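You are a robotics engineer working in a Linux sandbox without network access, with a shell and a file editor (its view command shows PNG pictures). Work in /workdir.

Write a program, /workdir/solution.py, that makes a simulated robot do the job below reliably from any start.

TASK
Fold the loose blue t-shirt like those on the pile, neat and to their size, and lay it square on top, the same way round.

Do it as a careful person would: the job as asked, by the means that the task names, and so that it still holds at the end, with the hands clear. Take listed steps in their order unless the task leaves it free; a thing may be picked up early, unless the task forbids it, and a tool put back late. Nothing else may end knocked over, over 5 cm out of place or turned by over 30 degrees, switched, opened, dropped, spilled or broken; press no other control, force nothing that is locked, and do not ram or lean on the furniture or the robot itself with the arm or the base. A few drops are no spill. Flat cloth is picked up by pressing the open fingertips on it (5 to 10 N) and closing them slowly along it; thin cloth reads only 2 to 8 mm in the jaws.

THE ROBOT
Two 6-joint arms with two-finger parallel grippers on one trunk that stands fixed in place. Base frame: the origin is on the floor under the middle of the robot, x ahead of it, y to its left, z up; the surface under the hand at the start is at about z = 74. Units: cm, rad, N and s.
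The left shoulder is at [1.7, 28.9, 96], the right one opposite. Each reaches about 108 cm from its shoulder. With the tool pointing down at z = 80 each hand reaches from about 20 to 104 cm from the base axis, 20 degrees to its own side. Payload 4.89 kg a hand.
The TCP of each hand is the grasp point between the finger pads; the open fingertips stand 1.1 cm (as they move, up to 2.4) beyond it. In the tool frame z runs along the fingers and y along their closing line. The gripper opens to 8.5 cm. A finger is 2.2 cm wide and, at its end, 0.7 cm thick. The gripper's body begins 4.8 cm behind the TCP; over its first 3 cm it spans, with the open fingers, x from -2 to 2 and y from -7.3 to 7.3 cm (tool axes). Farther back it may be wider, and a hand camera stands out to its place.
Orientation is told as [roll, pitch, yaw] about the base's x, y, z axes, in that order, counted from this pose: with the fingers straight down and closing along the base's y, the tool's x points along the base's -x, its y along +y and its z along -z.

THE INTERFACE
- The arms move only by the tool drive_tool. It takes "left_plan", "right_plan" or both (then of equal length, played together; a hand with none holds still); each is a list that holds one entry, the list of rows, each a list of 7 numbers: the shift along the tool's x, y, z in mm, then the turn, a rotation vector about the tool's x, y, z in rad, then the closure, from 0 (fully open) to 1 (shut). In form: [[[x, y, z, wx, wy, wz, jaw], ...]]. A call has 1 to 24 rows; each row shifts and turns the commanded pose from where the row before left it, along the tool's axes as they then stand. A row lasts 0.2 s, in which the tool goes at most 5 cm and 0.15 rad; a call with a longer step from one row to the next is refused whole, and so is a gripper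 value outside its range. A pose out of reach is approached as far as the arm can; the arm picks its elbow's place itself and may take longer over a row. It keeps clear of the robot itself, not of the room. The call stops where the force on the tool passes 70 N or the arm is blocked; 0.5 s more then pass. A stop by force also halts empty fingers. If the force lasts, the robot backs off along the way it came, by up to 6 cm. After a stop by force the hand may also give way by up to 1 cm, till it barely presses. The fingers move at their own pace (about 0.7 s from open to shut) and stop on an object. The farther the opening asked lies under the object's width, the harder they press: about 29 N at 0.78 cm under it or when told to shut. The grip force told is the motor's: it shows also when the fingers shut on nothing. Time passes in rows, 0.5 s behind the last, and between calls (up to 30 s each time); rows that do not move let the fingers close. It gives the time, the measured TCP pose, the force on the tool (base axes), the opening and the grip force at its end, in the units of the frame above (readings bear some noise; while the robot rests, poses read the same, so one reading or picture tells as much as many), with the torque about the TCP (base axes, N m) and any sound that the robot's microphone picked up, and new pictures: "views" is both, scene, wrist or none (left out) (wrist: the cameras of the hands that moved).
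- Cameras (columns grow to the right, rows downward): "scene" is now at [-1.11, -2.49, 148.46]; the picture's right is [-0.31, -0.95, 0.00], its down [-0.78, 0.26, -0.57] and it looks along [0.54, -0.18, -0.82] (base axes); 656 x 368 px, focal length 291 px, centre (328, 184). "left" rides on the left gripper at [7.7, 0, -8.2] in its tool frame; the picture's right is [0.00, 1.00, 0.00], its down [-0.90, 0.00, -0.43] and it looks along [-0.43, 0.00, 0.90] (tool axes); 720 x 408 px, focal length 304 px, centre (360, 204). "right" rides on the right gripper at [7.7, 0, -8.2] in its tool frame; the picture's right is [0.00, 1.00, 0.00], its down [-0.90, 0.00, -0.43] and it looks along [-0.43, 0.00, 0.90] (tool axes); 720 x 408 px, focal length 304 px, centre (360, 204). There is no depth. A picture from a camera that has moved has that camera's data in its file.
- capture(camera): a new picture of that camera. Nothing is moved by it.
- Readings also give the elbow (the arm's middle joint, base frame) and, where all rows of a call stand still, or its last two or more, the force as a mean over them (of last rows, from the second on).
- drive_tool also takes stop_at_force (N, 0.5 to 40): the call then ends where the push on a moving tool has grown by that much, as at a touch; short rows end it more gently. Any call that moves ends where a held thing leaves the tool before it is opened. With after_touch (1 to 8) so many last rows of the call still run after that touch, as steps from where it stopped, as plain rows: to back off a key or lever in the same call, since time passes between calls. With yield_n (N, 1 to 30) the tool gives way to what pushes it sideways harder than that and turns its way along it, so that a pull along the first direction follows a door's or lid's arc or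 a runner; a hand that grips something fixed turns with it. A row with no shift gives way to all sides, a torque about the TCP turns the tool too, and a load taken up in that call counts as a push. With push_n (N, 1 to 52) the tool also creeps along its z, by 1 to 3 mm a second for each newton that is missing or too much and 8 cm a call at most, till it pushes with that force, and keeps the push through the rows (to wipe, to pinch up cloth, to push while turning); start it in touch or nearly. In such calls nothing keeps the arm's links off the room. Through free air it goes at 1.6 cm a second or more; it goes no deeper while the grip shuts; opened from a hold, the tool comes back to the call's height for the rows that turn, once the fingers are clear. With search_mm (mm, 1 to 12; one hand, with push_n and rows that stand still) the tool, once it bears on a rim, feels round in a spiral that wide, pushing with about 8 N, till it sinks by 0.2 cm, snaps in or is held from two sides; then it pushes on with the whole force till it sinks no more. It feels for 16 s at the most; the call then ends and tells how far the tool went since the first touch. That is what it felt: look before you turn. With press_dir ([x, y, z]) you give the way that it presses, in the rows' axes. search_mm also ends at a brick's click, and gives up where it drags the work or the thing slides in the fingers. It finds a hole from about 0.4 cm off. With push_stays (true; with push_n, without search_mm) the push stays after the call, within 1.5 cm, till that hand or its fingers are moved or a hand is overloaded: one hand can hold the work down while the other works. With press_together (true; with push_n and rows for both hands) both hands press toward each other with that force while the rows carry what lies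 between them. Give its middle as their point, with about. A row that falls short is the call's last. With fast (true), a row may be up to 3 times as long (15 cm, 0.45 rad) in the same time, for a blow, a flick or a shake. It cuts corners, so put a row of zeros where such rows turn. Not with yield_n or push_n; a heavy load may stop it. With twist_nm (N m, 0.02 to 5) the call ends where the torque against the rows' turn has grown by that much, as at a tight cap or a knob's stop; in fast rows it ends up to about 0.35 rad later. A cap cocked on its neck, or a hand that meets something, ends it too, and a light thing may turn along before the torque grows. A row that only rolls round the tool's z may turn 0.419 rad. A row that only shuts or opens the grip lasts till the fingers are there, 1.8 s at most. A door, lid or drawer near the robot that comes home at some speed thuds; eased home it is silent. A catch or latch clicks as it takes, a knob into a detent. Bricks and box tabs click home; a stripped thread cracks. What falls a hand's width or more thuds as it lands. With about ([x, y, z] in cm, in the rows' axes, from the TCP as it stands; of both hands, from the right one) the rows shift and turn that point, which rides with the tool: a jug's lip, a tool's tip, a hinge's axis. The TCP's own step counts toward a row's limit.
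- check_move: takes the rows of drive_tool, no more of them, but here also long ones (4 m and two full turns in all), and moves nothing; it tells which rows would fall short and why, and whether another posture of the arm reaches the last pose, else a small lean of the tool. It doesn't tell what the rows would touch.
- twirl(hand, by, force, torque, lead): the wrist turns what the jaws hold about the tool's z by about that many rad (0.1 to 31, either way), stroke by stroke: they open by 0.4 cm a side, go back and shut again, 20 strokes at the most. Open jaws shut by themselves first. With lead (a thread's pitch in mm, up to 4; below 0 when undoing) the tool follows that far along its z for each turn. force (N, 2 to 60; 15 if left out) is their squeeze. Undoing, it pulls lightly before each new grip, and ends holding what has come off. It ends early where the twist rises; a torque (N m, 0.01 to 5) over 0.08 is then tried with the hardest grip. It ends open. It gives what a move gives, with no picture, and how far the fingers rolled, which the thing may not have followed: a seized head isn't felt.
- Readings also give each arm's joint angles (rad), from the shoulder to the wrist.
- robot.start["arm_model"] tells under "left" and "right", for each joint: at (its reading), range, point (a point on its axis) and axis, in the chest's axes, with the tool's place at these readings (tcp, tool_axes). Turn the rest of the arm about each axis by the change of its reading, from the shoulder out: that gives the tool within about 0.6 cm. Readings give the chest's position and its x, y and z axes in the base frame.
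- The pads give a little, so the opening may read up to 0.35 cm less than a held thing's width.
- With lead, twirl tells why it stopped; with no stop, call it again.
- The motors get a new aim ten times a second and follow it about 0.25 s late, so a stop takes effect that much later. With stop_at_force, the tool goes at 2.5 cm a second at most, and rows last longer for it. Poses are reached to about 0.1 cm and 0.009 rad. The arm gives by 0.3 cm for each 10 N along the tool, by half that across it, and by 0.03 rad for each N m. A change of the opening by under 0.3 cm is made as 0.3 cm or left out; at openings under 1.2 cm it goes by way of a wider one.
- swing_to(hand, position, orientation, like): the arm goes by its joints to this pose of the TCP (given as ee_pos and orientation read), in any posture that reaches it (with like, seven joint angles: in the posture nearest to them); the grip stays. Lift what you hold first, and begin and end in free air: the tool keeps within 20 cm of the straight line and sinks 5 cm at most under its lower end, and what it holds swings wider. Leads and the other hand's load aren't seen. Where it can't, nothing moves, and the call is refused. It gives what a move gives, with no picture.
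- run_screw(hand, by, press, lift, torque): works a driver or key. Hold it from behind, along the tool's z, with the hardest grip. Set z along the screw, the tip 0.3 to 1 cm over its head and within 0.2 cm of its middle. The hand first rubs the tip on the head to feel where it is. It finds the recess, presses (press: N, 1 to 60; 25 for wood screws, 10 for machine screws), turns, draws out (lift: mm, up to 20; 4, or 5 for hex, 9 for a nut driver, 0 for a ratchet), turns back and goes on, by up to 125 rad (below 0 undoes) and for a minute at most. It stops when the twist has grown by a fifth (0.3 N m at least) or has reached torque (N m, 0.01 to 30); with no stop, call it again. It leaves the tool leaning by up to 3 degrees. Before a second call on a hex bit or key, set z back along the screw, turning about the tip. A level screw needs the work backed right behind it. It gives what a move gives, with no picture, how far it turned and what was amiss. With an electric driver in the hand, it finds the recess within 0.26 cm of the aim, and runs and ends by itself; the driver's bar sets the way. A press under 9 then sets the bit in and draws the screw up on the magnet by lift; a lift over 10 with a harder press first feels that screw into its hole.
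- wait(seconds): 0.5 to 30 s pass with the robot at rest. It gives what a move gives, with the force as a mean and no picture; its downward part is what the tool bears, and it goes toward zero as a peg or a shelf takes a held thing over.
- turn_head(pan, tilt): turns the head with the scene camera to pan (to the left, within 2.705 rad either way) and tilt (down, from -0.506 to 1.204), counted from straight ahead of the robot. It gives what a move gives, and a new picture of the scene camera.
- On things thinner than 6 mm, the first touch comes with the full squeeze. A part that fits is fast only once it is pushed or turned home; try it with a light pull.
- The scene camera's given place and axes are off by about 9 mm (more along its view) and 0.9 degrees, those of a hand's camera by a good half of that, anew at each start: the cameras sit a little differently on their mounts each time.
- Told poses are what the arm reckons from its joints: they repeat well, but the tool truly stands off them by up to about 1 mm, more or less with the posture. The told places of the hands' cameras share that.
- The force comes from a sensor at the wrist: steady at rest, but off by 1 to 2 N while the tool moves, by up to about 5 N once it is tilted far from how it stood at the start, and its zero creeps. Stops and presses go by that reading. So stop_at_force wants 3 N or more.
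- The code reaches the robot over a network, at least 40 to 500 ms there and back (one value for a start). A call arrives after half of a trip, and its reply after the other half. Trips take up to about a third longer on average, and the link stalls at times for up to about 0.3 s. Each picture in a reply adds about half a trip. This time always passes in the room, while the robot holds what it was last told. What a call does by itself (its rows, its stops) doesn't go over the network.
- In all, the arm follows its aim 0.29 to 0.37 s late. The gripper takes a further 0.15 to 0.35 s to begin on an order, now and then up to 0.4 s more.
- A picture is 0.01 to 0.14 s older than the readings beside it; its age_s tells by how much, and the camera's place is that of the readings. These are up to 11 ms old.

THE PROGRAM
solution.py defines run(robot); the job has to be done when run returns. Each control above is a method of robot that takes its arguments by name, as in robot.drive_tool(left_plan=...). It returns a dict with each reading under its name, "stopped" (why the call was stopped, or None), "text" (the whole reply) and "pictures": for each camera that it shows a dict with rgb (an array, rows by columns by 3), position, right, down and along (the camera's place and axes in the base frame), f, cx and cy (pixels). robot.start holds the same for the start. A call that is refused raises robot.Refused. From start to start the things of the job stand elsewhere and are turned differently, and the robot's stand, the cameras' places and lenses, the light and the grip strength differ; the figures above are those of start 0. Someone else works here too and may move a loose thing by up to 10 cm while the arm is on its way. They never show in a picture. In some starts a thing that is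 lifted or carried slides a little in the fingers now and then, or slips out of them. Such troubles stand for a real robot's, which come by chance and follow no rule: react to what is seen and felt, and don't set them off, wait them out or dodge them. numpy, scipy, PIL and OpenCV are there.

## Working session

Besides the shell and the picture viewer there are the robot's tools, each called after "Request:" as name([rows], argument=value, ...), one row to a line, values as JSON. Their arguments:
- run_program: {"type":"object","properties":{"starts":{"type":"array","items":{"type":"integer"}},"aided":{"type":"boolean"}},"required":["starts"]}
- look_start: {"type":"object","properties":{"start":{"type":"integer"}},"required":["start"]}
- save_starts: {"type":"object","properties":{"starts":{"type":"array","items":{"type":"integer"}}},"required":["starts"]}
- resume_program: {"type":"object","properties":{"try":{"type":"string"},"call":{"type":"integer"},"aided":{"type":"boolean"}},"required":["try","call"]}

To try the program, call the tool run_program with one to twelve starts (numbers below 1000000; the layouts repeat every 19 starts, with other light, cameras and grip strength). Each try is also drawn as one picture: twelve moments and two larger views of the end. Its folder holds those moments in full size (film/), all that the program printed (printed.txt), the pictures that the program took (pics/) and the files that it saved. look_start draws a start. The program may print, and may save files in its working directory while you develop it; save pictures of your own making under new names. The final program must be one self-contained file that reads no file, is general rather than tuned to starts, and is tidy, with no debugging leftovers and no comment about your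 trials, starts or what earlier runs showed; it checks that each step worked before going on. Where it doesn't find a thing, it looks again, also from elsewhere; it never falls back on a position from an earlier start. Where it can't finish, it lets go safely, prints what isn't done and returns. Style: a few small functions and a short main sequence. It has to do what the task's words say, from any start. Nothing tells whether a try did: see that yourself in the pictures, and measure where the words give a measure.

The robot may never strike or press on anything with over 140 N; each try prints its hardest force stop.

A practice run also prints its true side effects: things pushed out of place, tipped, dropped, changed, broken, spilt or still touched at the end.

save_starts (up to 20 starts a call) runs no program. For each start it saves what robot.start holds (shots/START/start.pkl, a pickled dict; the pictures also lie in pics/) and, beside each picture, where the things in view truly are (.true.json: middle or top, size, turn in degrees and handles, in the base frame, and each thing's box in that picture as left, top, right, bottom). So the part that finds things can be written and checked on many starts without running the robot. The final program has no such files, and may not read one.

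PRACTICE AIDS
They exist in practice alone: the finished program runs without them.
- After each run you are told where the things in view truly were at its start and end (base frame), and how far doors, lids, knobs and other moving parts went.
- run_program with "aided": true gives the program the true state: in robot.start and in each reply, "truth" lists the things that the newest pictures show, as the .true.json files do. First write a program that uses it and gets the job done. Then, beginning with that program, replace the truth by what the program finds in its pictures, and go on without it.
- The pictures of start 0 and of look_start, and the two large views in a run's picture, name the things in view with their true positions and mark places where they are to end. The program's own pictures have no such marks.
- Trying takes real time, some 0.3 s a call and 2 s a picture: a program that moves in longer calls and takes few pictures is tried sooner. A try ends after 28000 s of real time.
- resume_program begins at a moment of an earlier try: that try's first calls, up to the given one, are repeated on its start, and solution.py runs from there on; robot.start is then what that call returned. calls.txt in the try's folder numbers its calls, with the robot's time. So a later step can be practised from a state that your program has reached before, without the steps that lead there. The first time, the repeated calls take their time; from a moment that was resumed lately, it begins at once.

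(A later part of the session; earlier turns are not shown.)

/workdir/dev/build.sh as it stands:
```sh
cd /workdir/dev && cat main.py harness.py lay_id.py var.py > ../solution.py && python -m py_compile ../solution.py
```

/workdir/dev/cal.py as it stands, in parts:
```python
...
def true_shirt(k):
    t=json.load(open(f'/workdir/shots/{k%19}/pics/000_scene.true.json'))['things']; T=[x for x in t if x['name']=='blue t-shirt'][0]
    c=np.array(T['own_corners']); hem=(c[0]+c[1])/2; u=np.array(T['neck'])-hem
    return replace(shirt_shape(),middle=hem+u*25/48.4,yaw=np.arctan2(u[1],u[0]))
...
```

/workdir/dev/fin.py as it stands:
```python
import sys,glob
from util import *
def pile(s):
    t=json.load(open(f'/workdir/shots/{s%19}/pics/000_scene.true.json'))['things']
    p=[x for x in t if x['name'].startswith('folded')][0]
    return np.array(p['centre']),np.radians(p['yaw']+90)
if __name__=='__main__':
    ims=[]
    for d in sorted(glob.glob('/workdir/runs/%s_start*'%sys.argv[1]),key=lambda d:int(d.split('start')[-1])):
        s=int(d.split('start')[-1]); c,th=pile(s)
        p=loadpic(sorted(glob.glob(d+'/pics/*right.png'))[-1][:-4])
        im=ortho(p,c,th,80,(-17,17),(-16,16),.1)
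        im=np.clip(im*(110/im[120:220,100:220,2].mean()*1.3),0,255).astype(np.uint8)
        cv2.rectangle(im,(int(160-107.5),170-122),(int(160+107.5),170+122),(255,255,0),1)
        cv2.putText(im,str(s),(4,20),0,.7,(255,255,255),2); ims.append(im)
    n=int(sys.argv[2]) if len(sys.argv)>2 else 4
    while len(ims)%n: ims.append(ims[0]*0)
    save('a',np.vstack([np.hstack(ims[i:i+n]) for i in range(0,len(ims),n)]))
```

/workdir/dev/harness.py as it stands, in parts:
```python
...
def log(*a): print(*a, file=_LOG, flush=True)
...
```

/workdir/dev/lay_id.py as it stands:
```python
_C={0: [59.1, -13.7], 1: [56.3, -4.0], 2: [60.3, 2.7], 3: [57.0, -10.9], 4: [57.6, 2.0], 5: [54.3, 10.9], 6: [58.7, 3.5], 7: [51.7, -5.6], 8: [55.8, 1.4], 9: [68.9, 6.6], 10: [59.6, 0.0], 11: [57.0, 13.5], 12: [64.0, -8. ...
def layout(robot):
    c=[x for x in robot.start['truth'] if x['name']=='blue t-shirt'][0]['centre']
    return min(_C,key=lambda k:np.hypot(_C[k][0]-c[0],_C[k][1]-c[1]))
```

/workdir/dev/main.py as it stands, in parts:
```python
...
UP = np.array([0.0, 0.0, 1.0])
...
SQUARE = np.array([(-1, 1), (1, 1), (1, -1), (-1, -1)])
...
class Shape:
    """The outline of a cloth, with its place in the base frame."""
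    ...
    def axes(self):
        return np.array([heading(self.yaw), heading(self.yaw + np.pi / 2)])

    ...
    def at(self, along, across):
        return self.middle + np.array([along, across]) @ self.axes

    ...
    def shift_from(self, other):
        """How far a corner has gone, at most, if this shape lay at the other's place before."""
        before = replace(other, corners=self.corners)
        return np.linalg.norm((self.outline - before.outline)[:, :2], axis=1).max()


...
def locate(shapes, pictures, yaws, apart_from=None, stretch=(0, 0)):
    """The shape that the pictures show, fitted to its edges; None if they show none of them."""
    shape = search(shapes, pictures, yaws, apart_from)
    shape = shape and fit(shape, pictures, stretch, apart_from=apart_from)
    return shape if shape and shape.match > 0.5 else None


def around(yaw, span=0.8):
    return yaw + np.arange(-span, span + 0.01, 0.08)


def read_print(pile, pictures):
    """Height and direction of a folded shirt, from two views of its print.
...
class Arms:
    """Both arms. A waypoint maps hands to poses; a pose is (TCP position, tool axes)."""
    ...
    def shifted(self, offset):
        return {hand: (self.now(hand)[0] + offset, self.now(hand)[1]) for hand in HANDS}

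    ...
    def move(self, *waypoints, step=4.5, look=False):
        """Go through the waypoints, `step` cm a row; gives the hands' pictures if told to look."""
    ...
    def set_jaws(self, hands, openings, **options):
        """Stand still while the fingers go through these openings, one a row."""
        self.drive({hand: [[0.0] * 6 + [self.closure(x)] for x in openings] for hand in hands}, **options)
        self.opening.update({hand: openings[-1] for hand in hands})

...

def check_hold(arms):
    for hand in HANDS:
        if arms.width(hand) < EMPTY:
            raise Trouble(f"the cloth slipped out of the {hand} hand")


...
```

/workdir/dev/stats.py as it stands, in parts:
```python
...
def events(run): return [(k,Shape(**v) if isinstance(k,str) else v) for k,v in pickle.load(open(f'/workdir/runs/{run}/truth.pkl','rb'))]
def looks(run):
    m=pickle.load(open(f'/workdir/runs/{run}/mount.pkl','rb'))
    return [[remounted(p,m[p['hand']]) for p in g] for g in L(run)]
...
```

View /workdir/my/a.png

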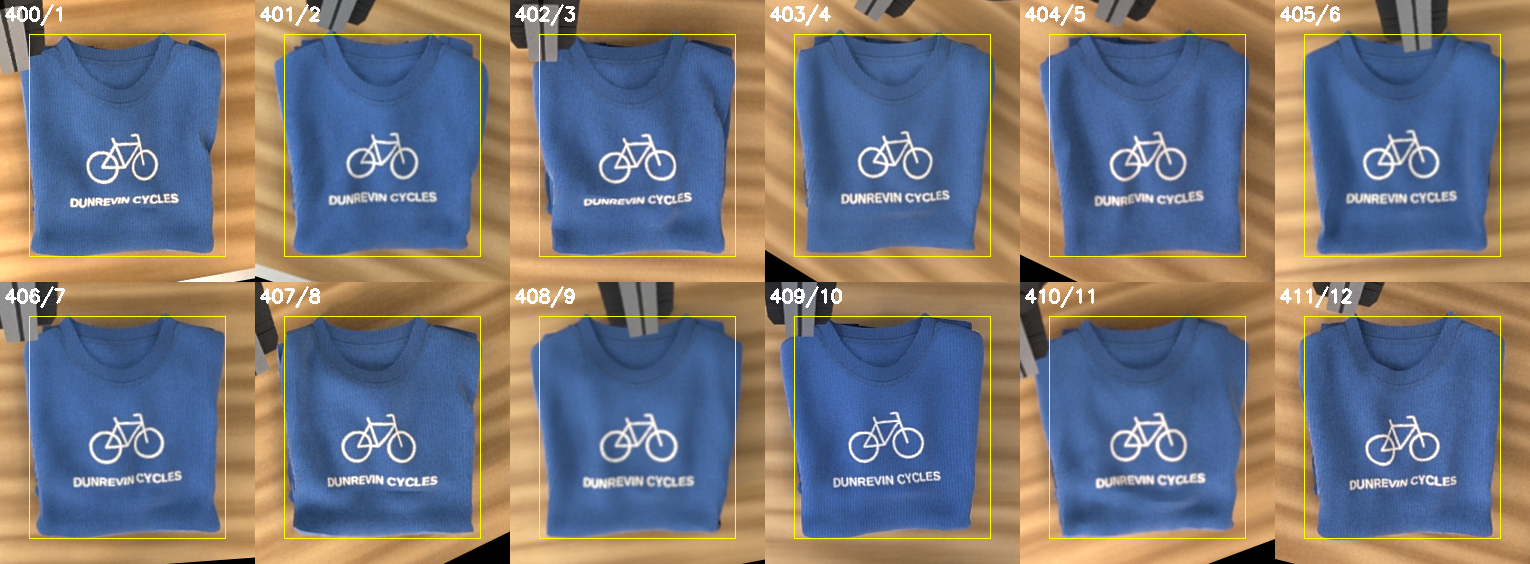

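View /workdir/runs/018_start401/film.png

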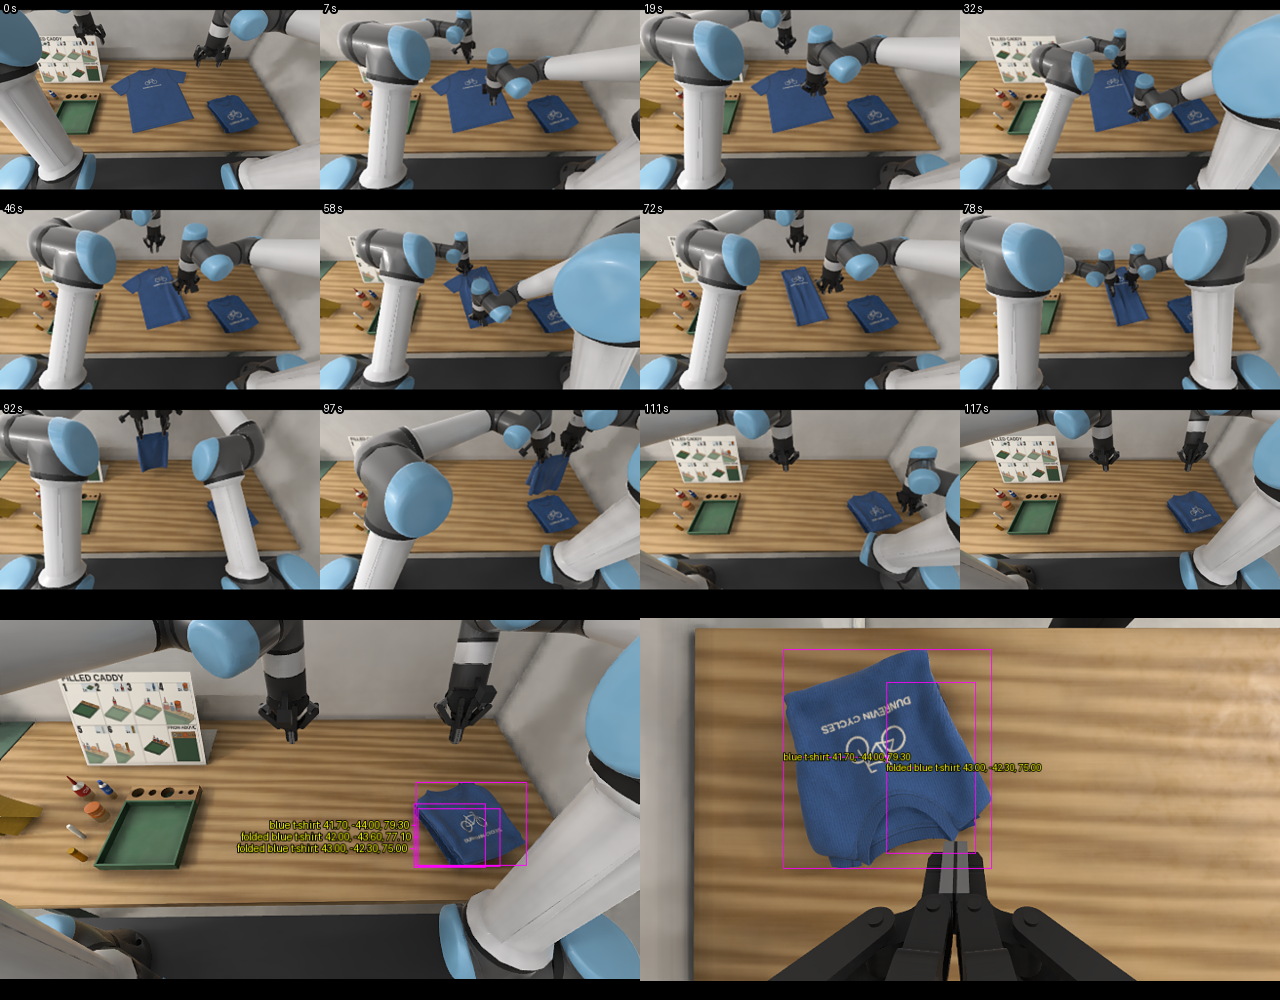

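```bash
cd /workdir/runs; ls 018_start401/film; for s in 401 409 410; do tail -2 018_start$s/log.txt | cut -c1-160; grep measure_pile 018_start$s/log.txt; done
```

```text
00_0s.png
01_7s.png
02_19s.png
03_32s.png
04_46s.png
05_58s.png
06_72s.png
07_78s.png
08_92s.png
09_97s.png
10_111s.png
11_117s.png
31 t=117.0/776  l p[ 48.    5.1 106.3] o[-0.  0.  0.] F[-1. -0. -0.] w0.00 | r p[ 51.2 -33.6 103.2] o[-0.    0.44  0.  ] F[ 0. -1.  0.] w0.00
    fit mid[ 42.09 -44.11  80.2 ] yaw22.4 size[22.98 21.88] open() match0.89
    measure_pile mid[ 42.16 -43.67  77.2 ] yaw17.9 size[22.63 20.26] open() match0.97
31 t=96.1/641  l p[ 48.    5.  106.4] o[-0.  0.  0.] F[-0. -0.  0.] w0.00 | r p[ 50.3 -30.4 103. ] o[0.   0.43 0.  ] F[ 1. -1. -0.] w0.00
    fit mid[ 41.09 -40.02  80.  ] yaw4.1 size[23.31 20.78] open() match0.92
    measure_pile mid[ 41.38 -40.45  77.  ] yaw-0.4 size[22.73 20.41] open() match0.96
35 t=113.7/810  l p[ 47.8   5.  106.4] o[-0.   -0.01  0.01] F[ 0. -0. -0.] w0.00 | r p[ 68.5 -26.  103.6] o[0.01 0.44 0.  ] F[ 0. -0.  2.] w0.00
    fit mid[ 59.4 -35.3  80.6] yaw-15.8 size[22.64 21.07] open() match0.86
    measure_pile mid[ 59.44 -35.85  77.6 ] yaw-19.8 size[22.3  20.24] open() match0.98
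```

```bash
cd /workdir/dev && cat > moved.py <<'EOF'
import glob,sys
from stats import *
from cal import true_shirt
for pre in sys.argv[1:]:
  out=[]
  for d in sorted(glob.glob(f'/workdir/runs/{pre}_start*')):
    r=d.split('/')[-1]; k=int(r.split('start')[1]); E=events(r)
    L_=[v for n,v in E if n=='look_at_shirt']; T=true_shirt(k)
    out.append('%d:%.1f/%d'%(k,np.linalg.norm((L_[0].middle-T.middle)[:2]),len(L_)))
  print(pre,' '.join(out))
EOF
python moved.py 013 014 017 018
```

```text
013 247:0.1/3 248:0.2/3 249:0.0/3 250:0.0/3 251:0.1/3 253:0.0/3 254:0.0/3 256:0.1/3 257:0.1/3 261:0.1/3 263:0.1/3 265:0.2/3
014 266:0.1/3 269:0.1/3 271:0.0/3 273:0.1/3 274:0.1/3 277:0.0/3 278:0.1/3 279:0.1/3 280:0.1/3 281:0.4/3 283:0.1/3 284:0.0/3
017 285:0.2/3 286:0.1/3 287:0.1/3 289:0.2/3 291:0.2/3 293:0.0/3 294:0.1/3 295:0.1/3 296:0.2/3 299:0.1/3 301:0.1/3 302:0.1/3
018 400:0.1/3 401:0.1/3 402:0.0/3 403:0.2/3 404:0.1/3 405:0.0/3 406:0.2/3 407:0.1/3 408:0.1/3 409:0.2/3 410:0.1/3 411:0.1/3
```

```bash
cd /workdir/dev && cat > var.py <<'EOF'
def variant(robot):
    g=globals(); k=layout(robot); N={'n':0}
    def once(name,nth,change):
        f=g[name]
        def w(*a,**kw):
            r=f(*a,**kw); N['n']+=1
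            return change(r) if N['n']==nth else r
        g[name]=w
    sh=lambda a,b,t=0:(lambda s:replace(s,middle=s.at(a,b),yaw=s.yaw+t))
    log('VAR',k)
    if k==0: once('look_at_shirt',1,sh(5,6))
    if k==1: once('look_at_shirt',2,sh(-4,7,0.1))
    if k==2: once('look_at_shirt',3,sh(3,-3))
    if k==3: once('look_at_shirt',3,sh(-2,0))
    if k==4: once('measure_pile',1,sh(8,0))
    if k==5: once('measure_pile',1,sh(-8,0))
    if k==6: once('measure_pile',1,sh(0,8,0.15))
    if k==7: once('measure_pile',1,sh(2,-4))
    if k in (8,9):
        f=g['check_hold']
        def w(arms):
            N['n']+=1
            if N['n']==(5 if k==8 else 1):
                h='left' if k==8 else 'right'
                arms.set_jaws([h],[3,3]); arms.set_jaws([h],[0,0])
            f(arms)
        g['check_hold']=w
    if k==10:
        f=Arms.set_jaws
        def w(s,h,o,**kw):
            if 'push_n' in kw:
                N['n']+=1
                if N['n']<=3: s.move({x:s.shifted(2*UP)[x] for x in h}); kw={}
            f(s,h,o,**kw)
        Arms.set_jaws=w
    if k==11: once('locate',1,lambda r:None)
EOF
sh build.sh; echo ok
```

```text
ok
```

Request:
run_program(starts=[304,305,306,307,308,309,310,311,312,313,314,315], aided=true)

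```text
start 304: the program ran to its end; ended at 112 s after 35 calls; force stops 0; side effects: none; picture: runs/019_start304/film.png
truly, at the start (base frame, cm): blue t-shirt middle [59.1, -13.7, 74.2], its own corners (two of the hem, then the upper outer ends) [[30.8, 0.8, 74.2], [35.9, -35.3, 74.3], [75.5, -39.1, 74.3], [67.8, 15.3, 74.3]], the middle of its top edge [81.3, -10.6, 74.2], 100% lying open; folded blue t-shirt middle [46.0, -52.5, 77.1], turned -66.0 degrees; folded blue t-shirt middle [46.8, -51.6, 75.0], turned -69.0 degrees; puncture caddy middle [49.0, 38.5, 75.5], turned -90.0 degrees
truly, at the end (base frame, cm): blue t-shirt middle [45.4, -52.8, 79.2], its own corners (two of the hem, then the upper outer ends) [[54.0, -43.2, 79.1], [59.8, -54.3, 79.0], [49.8, -48.6, 79.2], [51.1, -53.0, 78.6]], the middle of its top edge [56.1, -47.8, 79.0], 30% lying open; folded blue t-shirt middle [46.0, -52.5, 77.1], turned -66.0 degrees; folded blue t-shirt middle [46.8, -51.6, 75.0], turned -69.0 degrees
Done: the shirt lies folded on the pile, its edges within 1.8 cm of the pile's.

start 305: the program ran to its end; ended at 128 s after 35 calls; force stops 0; side effects: none; picture: runs/019_start305/film.png
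truly, at the start (base frame, cm): blue t-shirt middle [56.3, -4.0, 74.2], its own corners (two of the hem, then the upper outer ends) [[27.1, 8.5, 74.2], [34.6, -27.2, 74.3], [74.3, -28.3, 74.3], [63.0, 25.5, 74.3]], the middle of its top edge [78.2, 0.6, 74.2], 100% lying open; puncture caddy middle [44.0, 48.5, 75.5], turned -90.0 degrees; folded blue t-shirt middle [41.0, -47.1, 77.1], turned -100.0 degrees; folded blue t-shirt middle [42.0, -47.5, 75.0], turned -103.0 degrees; caddy leaflet middle [78.9, 60.0, 87.3], turned -90.0 degrees
truly, at the end (base frame, cm): blue t-shirt middle [40.1, -46.8, 79.4], its own corners (two of the hem, then the upper outer ends) [[52.7, -43.7, 78.9], [50.8, -56.0, 78.9], [46.1, -44.9, 79.3], [44.0, -49.4, 78.6]], the middle of its top edge [51.7, -48.4, 78.6], 28% lying open; folded blue t-shirt middle [41.0, -47.1, 77.1], turned -100.0 degrees; folded blue t-shirt middle [42.0, -47.5, 75.0], turned -103.0 degrees
Done: the shirt lies folded on the pile, its edges within 0.7 cm of the pile's.

start 306: the program ran to its end; ended at 111 s after 35 calls; force stops 0; side effects: none; picture: runs/019_start306/film.png
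truly, at the start (base frame, cm): blue t-shirt middle [60.3, 2.7, 74.2], its own corners (two of the hem, then the upper outer ends) [[30.6, 14.0, 74.2], [39.6, -21.3, 74.3], [79.3, -20.7, 74.3], [65.8, 32.5, 74.3]], the middle of its top edge [82.0, 8.3, 74.2], 100% lying open; caddy leaflet middle [78.8, 60.0, 87.3], turned -90.0 degrees; puncture caddy middle [44.0, 48.5, 75.5], turned -90.0 degrees; folded blue t-shirt middle [42.1, -43.6, 77.1], turned -72.0 degrees; folded blue t-shirt middle [43.0, -42.3, 75.0], turned -75.0 degrees; glue tube middle [55.5, 66.0, 78.0], turned -90.0 degrees
truly, at the end (base frame, cm): blue t-shirt middle [41.3, -44.2, 79.2], its own corners (two of the hem, then the upper outer ends) [[51.7, -36.7, 78.9], [55.1, -47.4, 79.0], [46.9, -44.2, 78.8], [46.4, -46.8, 79.4]], the middle of its top edge [52.6, -40.1, 78.9], 29% lying open; folded blue t-shirt middle [42.1, -43.6, 77.1], turned -72.0 degrees; folded blue t-shirt middle [43.0, -42.3, 75.0], turned -75.0 degrees
Done: the shirt lies folded on the pile, its edges within 0.7 cm of the pile's.

start 307: the program ran to its end; ended at 103 s after 31 calls; force stops 0; side effects: none; picture: runs/019_start307/film.png
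truly, at the start (base frame, cm): blue t-shirt middle [57.0, -10.9, 74.2], its own corners (two of the hem, then the upper outer ends) [[28.8, 3.7, 74.2], [33.7, -32.4, 74.3], [73.2, -36.3, 74.3], [65.9, 18.0, 74.3]], the middle of its top edge [79.2, -7.8, 74.2], 100% lying open; folded blue t-shirt middle [52.7, -49.4, 77.1], turned -89.0 degrees; folded blue t-shirt middle [53.6, -49.0, 75.0], turned -92.0 degrees; puncture caddy middle [44.0, 43.5, 75.5], turned -90.0 degrees
truly, at the end (base frame, cm): blue t-shirt middle [52.9, -48.9, 79.3], its own corners (two of the hem, then the upper outer ends) [[61.2, -41.5, 78.7], [62.7, -55.3, 78.8], [60.2, -46.3, 79.5], [60.4, -50.0, 78.7]], the middle of its top edge [65.6, -48.6, 76.9], 31% lying open; folded blue t-shirt middle [52.7, -49.4, 77.1], turned -89.0 degrees; folded blue t-shirt middle [53.6, -49.0, 75.0], turned -92.0 degrees
Done: the shirt lies folded on the pile, its edges within 1.7 cm of the pile's.

start 308: the program ran to its end; ended at 115 s after 32 calls; force stops 0; side effects: none; picture: runs/019_start308/film.png
truly, at the start (base frame, cm): blue t-shirt middle [57.6, 2.0, 74.2], its own corners (two of the hem, then the upper outer ends) [[27.1, 11.1, 74.2], [38.7, -23.5, 74.3], [78.3, -20.0, 74.2], [60.9, 32.1, 74.3]], the middle of its top edge [78.8, 9.1, 74.2], 100% lying open; folded blue t-shirt middle [49.3, -45.3, 77.1], turned -58.0 degrees; folded blue t-shirt middle [49.8, -44.4, 75.0], turned -61.0 degrees; puncture caddy middle [44.0, 48.5, 75.5], turned -90.0 degrees; caddy leaflet middle [78.8, 60.0, 87.3], turned -90.0 degrees
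truly, at the end (base frame, cm): blue t-shirt middle [48.6, -45.9, 79.3], its own corners (two of the hem, then the upper outer ends) [[56.5, -36.0, 78.6], [62.6, -45.8, 79.4], [52.0, -42.2, 78.6], [54.4, -46.7, 79.2]], the middle of its top edge [58.8, -39.8, 78.8], 28% lying open; folded blue t-shirt middle [49.3, -45.3, 77.1], turned -58.0 degrees; folded blue t-shirt middle [49.8, -44.4, 75.0], turned -61.0 degrees
Done: the shirt lies folded on the pile, its edges within 1.1 cm of the pile's.

start 309: the program ran to its end; ended at 128 s after 32 calls; force stops 0; side effects: none; picture: runs/019_start309/film.png
truly, at the start (base frame, cm): blue t-shirt middle [54.3, 10.9, 74.2], its own corners (two of the hem, then the upper outer ends) [[28.6, 29.5, 74.2], [28.1, -7.0, 74.3], [66.6, -16.7, 74.3], [67.4, 38.1, 74.3]], the middle of its top edge [76.7, 10.6, 74.2], 100% lying open; folded blue t-shirt middle [50.5, -39.5, 77.1], turned -65.0 degrees; folded blue t-shirt middle [51.2, -38.7, 75.0], turned -67.0 degrees; puncture caddy middle [44.0, 58.5, 75.5], turned -90.0 degrees; caddy leaflet middle [78.9, 70.0, 87.3], turned -90.0 degrees
truly, at the end (base frame, cm): blue t-shirt middle [49.9, -39.7, 79.3], its own corners (two of the hem, then the upper outer ends) [[58.5, -29.9, 78.9], [64.2, -40.5, 79.2], [54.2, -37.2, 78.6], [55.4, -41.4, 79.2]], the middle of its top edge [60.6, -34.4, 78.8], 28% lying open; folded blue t-shirt middle [50.5, -39.5, 77.1], turned -65.0 degrees; folded blue t-shirt middle [51.2, -38.7, 75.0], turned -67.0 degrees
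Done: the shirt lies folded on the pile, its edges within 0.9 cm of the pile's.

start 310: the program ran to its end; ended at 124 s after 32 calls; force stops 0; side effects: none; picture: runs/019_start310/film.png
truly, at the start (base frame, cm): blue t-shirt middle [58.7, 3.5, 74.2], its own corners (two of the hem, then the upper outer ends) [[30.2, 17.5, 74.2], [35.9, -18.5, 74.3], [75.5, -21.6, 74.3], [66.9, 32.6, 74.3]], the middle of its top edge [80.8, 7.0, 74.2], 100% lying open; folded blue t-shirt middle [44.1, -47.2, 77.1], turned -99.0 degrees; puncture caddy middle [44.0, 48.5, 75.5], turned -90.0 degrees; folded blue t-shirt middle [45.1, -47.7, 75.0], turned -102.0 degrees; caddy leaflet middle [78.9, 60.0, 87.3], turned -90.0 degrees
truly, at the end (base frame, cm): blue t-shirt middle [43.7, -47.2, 79.4], its own corners (two of the hem, then the upper outer ends) [[56.3, -44.6, 78.9], [54.5, -54.7, 78.7], [48.4, -46.7, 78.9], [45.9, -51.5, 79.4]], the middle of its top edge [55.2, -49.7, 78.8], 27% lying open; folded blue t-shirt middle [44.1, -47.2, 77.1], turned -99.0 degrees; folded blue t-shirt middle [45.1, -47.7, 75.0], turned -102.0 degrees
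Done: the shirt lies folded on the pile, its edges within 0.6 cm of the pile's.

start 311: the program ran to its end; ended at 109 s after 32 calls; force stops 0; side effects: none; picture: runs/019_start311/film.png
truly, at the start (base frame, cm): blue t-shirt middle [51.7, -5.6, 74.2], its own corners (two of the hem, then the upper outer ends) [[24.5, 10.7, 74.2], [27.1, -25.7, 74.3], [66.4, -32.1, 74.3], [62.3, 22.7, 74.3]], the middle of its top edge [74.0, -4.0, 74.2], 100% lying open; folded blue t-shirt middle [43.2, -47.0, 77.1], turned -94.0 degrees; puncture caddy middle [44.0, 48.5, 75.5], turned -90.0 degrees; folded blue t-shirt middle [44.1, -47.0, 75.0], turned -96.0 degrees; caddy leaflet middle [78.9, 60.0, 87.3], turned -90.0 degrees
truly, at the end (base frame, cm): blue t-shirt middle [42.9, -47.1, 79.3], its own corners (two of the hem, then the upper outer ends) [[55.3, -43.2, 78.8], [54.0, -55.3, 79.0], [50.6, -46.8, 78.8], [47.6, -49.7, 78.6]], the middle of its top edge [54.4, -47.7, 78.7], 30% lying open; folded blue t-shirt middle [43.2, -47.0, 77.1], turned -94.0 degrees; folded blue t-shirt middle [44.1, -47.0, 75.0], turned -96.0 degrees
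Done: the shirt lies folded on the pile, its edges within 1.3 cm of the pile's.

start 312: the program ran to its end; ended at 101 s after 29 calls; force stops 0; side effects: none; picture: runs/019_start312/film.png
truly, at the start (base frame, cm): blue t-shirt middle [55.8, 1.4, 74.2], its own corners (two of the hem, then the upper outer ends) [[28.3, 17.2, 74.2], [31.6, -19.1, 74.3], [70.9, -24.8, 74.3], [65.9, 29.9, 74.3]], the middle of its top edge [78.1, 3.4, 74.2], 100% lying open; folded blue t-shirt middle [52.6, -43.3, 77.1], turned -116.0 degrees; folded blue t-shirt middle [53.6, -42.9, 75.0], turned -119.0 degrees; puncture caddy middle [44.0, 53.5, 75.5], turned -90.0 degrees
truly, at the end (base frame, cm): blue t-shirt middle [74.9, -5.2, 78.0], its own corners (two of the hem, then the upper outer ends) [[73.2, -11.0, 74.2], [76.5, -8.4, 74.4], [75.2, -4.6, 77.4], [75.5, 4.4, 74.1]], the middle of its top edge [78.5, -8.9, 74.2], 15% lying open
Not done: the cloth slipped out of the left hand.

start 313: the program ran to its end; ended at 39 s after 14 calls; force stops 0; side effects: none; picture: runs/019_start313/film.png
truly, at the start (base frame, cm): blue t-shirt middle [68.9, 6.6, 74.2], its own corners (two of the hem, then the upper outer ends) [[42.0, 23.5, 74.2], [44.0, -13.0, 74.3], [83.0, -20.1, 74.3], [80.1, 34.7, 74.3]], the middle of its top edge [91.3, 7.9, 74.2], 100% lying open; folded blue t-shirt middle [52.8, -40.9, 77.1], turned -100.0 degrees; folded blue t-shirt middle [53.8, -41.3, 75.0], turned -102.0 degrees; puncture caddy middle [54.0, 53.5, 75.5], turned -90.0 degrees
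truly, at the end (base frame, cm): blue t-shirt middle [74.5, 11.3, 75.6], its own corners (two of the hem, then the upper outer ends) [[47.5, 15.9, 74.9], [52.5, 6.8, 74.2], [88.0, 9.8, 74.1], [82.2, 31.5, 74.1]], the middle of its top edge [90.4, 6.4, 74.8], 45% lying open
Not done: the cloth slipped out of the right hand.

start 314: the program ran to its end; ended at 132 s after 47 calls; force stops 0; side effects: none; picture: runs/019_start314/film.png
truly, at the start (base frame, cm): blue t-shirt middle [59.6, 0.0, 74.2], its own corners (two of the hem, then the upper outer ends) [[30.9, 13.6, 74.2], [37.1, -22.4, 74.3], [76.7, -25.0, 74.3], [67.5, 29.1, 74.3]], the middle of its top edge [81.7, 3.7, 74.2], 100% lying open; folded blue t-shirt middle [41.2, -40.5, 77.1], turned -90.0 degrees; folded blue t-shirt middle [42.1, -40.2, 75.0], turned -93.0 degrees; puncture caddy middle [44.0, 48.5, 75.5], turned -90.0 degrees
truly, at the end (base frame, cm): blue t-shirt middle [40.5, -40.7, 79.3], its own corners (two of the hem, then the upper outer ends) [[52.4, -36.7, 79.0], [52.6, -47.3, 78.9], [45.8, -39.3, 78.6], [44.6, -45.4, 79.4]], the middle of its top edge [52.6, -39.9, 78.9], 27% lying open; folded blue t-shirt middle [41.2, -40.5, 77.1], turned -90.0 degrees; folded blue t-shirt middle [42.1, -40.2, 75.0], turned -93.0 degrees
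Done: the shirt lies folded on the pile, its edges within 0.6 cm of the pile's.

start 315: the program ran to its end; ended at 126 s after 32 calls; force stops 0; side effects: none; picture: runs/019_start315/film.png
truly, at the start (base frame, cm): blue t-shirt middle [57.0, 13.5, 74.2], its own corners (two of the hem, then the upper outer ends) [[28.3, 27.0, 74.2], [34.5, -9.0, 74.3], [74.2, -11.4, 74.3], [64.8, 42.7, 74.3]], the middle of its top edge [79.1, 17.3, 74.2], 100% lying open; folded blue t-shirt middle [59.4, -35.8, 77.1], turned -110.0 degrees; folded blue t-shirt middle [60.4, -35.6, 75.0], turned -113.0 degrees; puncture caddy middle [49.0, 58.5, 75.5], turned -90.0 degrees; caddy leaflet middle [83.9, 70.0, 87.3], turned -90.0 degrees
truly, at the end (base frame, cm): blue t-shirt middle [58.7, -35.3, 79.4], its own corners (two of the hem, then the upper outer ends) [[70.9, -34.6, 78.7], [68.2, -45.8, 79.1], [64.9, -34.1, 79.0], [61.7, -39.8, 79.8]], the middle of its top edge [70.0, -38.9, 78.5], 28% lying open; folded blue t-shirt middle [59.4, -35.8, 77.1], turned -110.0 degrees; folded blue t-shirt middle [60.4, -35.6, 75.0], turned -113.0 degrees
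Done: the shirt lies folded on the pile, its edges within 0.8 cm of the pile's.
```

```bash
cd /workdir/dev && python stats.py 019 2>&1 | tail -14; grep -n -A3 'look_at_shirt' ../runs/019_start307/log.txt | tail -4 | cut -c1-170; grep -A4 '^22 t' ../runs/019_start307/log.txt | cut -c1-170; for s in 304 305 306; do grep -A3 -E '^(7|15|22) t' ../runs/019_start$s/log.txt | grep ' fit' ; done
```

```text
304/0  0 |strip 19.5 |hem 11,5 12,-7 neck 11.1,0.2 top 81.5 far -11.1 11.5 =22.6 |w 68/40 44/40 76/80>72/80 |u -12.1 12.4 v -11.8 12.0 wf 19.9
305/1  1 |strip 19.0 |hem 11,5 11,-7 neck 10.8,0.6 top 81.8 far -10.7 10.9 =21.6 |w 52/55 52/52 81/67>78/67 |u -12.2 12.1 v -11.5 11.4 wf 19.8
306/2  2 |strip 19.9 |hem 11,4 11,-8 neck 11.1,0.1 top 81.3 far -11.5 10.2 =21.7 |w 52/56 48/48 76/76>76/76 |u -12.2 12.5 v -11.9 10.7 wf 20.4
307/3  3 |strip 19.7 |hem 9,8 10,-6 neck 12.9,0.6 top 81.4 far -11.6 13.3 =24.9 |w 44/44 44/44 77/77>64/73 |u -12.0 13.2 v -11.3 12.8 wf 19.8
308/4  4 |strip 18.8 |hem 11,4 11,-7 neck 11.0,-0.4 top 81.8 far -11.8 10.1 =21.9 |w 34/42 46/46 72/72>72/68 |u -12.7 12.3 v -11.9 10.7 wf 19.4
309/5  5 |strip 19.0 |hem 11,5 12,-7 neck 11.3,0.4 top 81.6 far -11.5 11.6 =23.1 |w 45/51 57/60 75/75>75/75 |u -12.4 12.6 v -11.1 11.4 wf 19.3
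310/6  6 |strip 18.8 |hem 12,4 11,-6 neck 11.4,-0.7 top 81.8 far -11.6 10.2 =21.8 |w 52/56 65/59 76/68>76/68 |u -12.1 13.0 v -11.4 10.4 wf 19.3
311/7  7 |strip 19.2 |hem 12,5 11,-8 neck 11.2,0.1 top 81.6 far -13.1 10.1 =23.2 |w 36/48 28/44 72/72>64/68 |u -12.4 12.4 v -12.8 11.7 wf 19.8
312/8  8 |strip 19.3 |hem -38,26 -34,21 neck 4.8,48.2 top 76.4 far 40.0 56.5 =16.6 |w 39/53 39/55 85/71>76/69
313/9  9 |hem -22,62 -14,26 neck 29.4,54.7 top 74.7 far 25.7 79.2 =53.5 |w 48/45>31/00
314/10 10 |strip 18.8 |hem 11,4 11,-7 neck 11.4,0.6 top 81.7 far -10.9 10.3 =21.2 |w 35/59 35/59 86/82>86/82 |u -11.9 12.5 v -11.3 10.8 wf 19.4
315/11 11 |strip 19.2 |hem 10,5 12,-6 neck 11.0,0.7 top 81.9 far -10.4 11.6 =22.0 |w 40/45 47/53 75/75>68/75 |u -12.2 12.1 v -11.1 11.6 wf 20.1
58:    look_at_shirt mid[54.21  0.01 74.9 ] yaw9.5 size[48.43 19.71] open() match0.99
59-21 t=65.5/455  l p[49.5 16.5 90.5] o[ 0.   -0.05 -1.41] F[ 1. -0.  0.] w2.53 | r p[ 55.  -17.   90.4] o[ 0.   -0.05  1.74] F[0. 0. 0.] w2.53
60-22 t=67.2/461  l p[51.1  6.5 77.2] o[-0.   -0.05 -1.4 ] F[-0. -0.  2.] w5.32 | r p[53.4 -7.2 77.1] o[ 0.   -0.05  1.74] F[1. 1. 1.] w5.32
61-    TRUE shirt mid [54.58  0.29] yaw 8.5 top 76.4
22 t=67.2/461  l p[51.1  6.5 77.2] o[-0.   -0.05 -1.4 ] F[-0. -0.  2.] w5.32 | r p[53.4 -7.2 77.1] o[ 0.   -0.05  1.74] F[1. 1. 1.] w5.32
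    TRUE shirt mid [54.58  0.29] yaw 8.5 top 76.4
    TRUE pile [52.7, -49.4, 77.1] 1.0
    fit mid[52.22 -0.21 74.9 ] yaw8.6 size[48.43 19.71] open() match1.00
23 t=76.6/587 push l p[51.2  6.4 77. ] o[-0.   -0.05 -1.4 ] F[-1. -1.  6.] w0.77 | r p[53.4 -7.2 76.9] o[-0.   -0.05  1.74] F[-0. -0.  7.] w0.77
    fit mid[62.3  -7.07 74.2 ] yaw8.0 size[49.8  56.04] open(1, -1) match0.00
    fit mid[55.37 -4.19 74.2 ] yaw11.9 size[49.85 56.22] open(1, -1) match1.00
    fit mid[59.43  2.5  74.2 ] yaw14.6 size[49.68 56.15] open(1, -1) match1.00
    fit mid[63.33 -2.47 74.9 ] yaw13.9 size[48.57 19.81] open() match1.00
```

View /workdir/my/a.png

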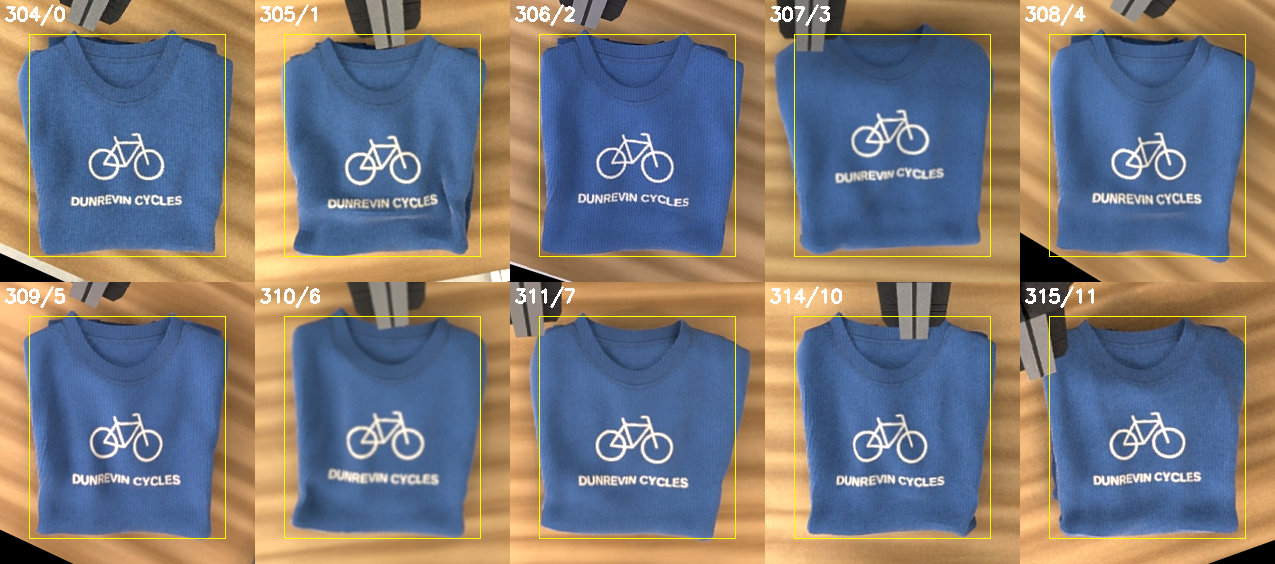

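```bash
cd /workdir/dev && cat > t_carry.py <<'EOF'
import glob,sys
from stats import *
from multiprocessing import Pool
def go(r):
    k=int(r.split('start')[1]); c,th=tp(k); E=events(r)
    pile=[v for n,v in E if n=='measure_pile'][0]
    P=looks(r)[-3]
    behind=Shape(SQUARE*(20,70),pile.at(26,0),pile.yaw)
    seen=locate([pile],P,around(pile.yaw),apart_from=behind)
    pr=read_print(seen,P); s2=replace(seen,yaw=pr.yaw)
    return np.r_[np.degrees([pile.yaw-th,seen.yaw-th,pr.yaw-th]),pr.middle[2],(seen.middle-pile.middle)@pile.axes.T,seen.shift_from(pile),s2.shift_from(pile)]
runs=sorted(d.split('/')[-1] for p in ('014','017','018') for d in glob.glob(f'/workdir/runs/{p}_start*'))
with Pool() as p: A=np.array(p.map(go,runs))
np.set_printoptions(precision=2); print(A.mean(0),A.std(0),A.min(0),A.max(0),sep='\n')
EOF
python t_carry.py
```

```text
[-0.07 -2.93  9.17 77.87  0.13 -0.24  1.03  2.80]
[  0.27   0.57  28.06   1.62   0.10   0.10   0.17   6.53]
[-0.67 -4.18 -7.43 75.00 -0.10 -0.52  0.71  0.21]
[ 0.53 -1.68 93.68 84.40  0.33 -0.01  1.37 22.14]
numpy/lib/_function_base_impl.py:3065: RuntimeWarning: invalid value encountered in divide
  c /= stddev[:, None]
numpy/lib/_function_base_impl.py:3066: RuntimeWarning: invalid value encountered in divide
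  c /= stddev[None, :]
```

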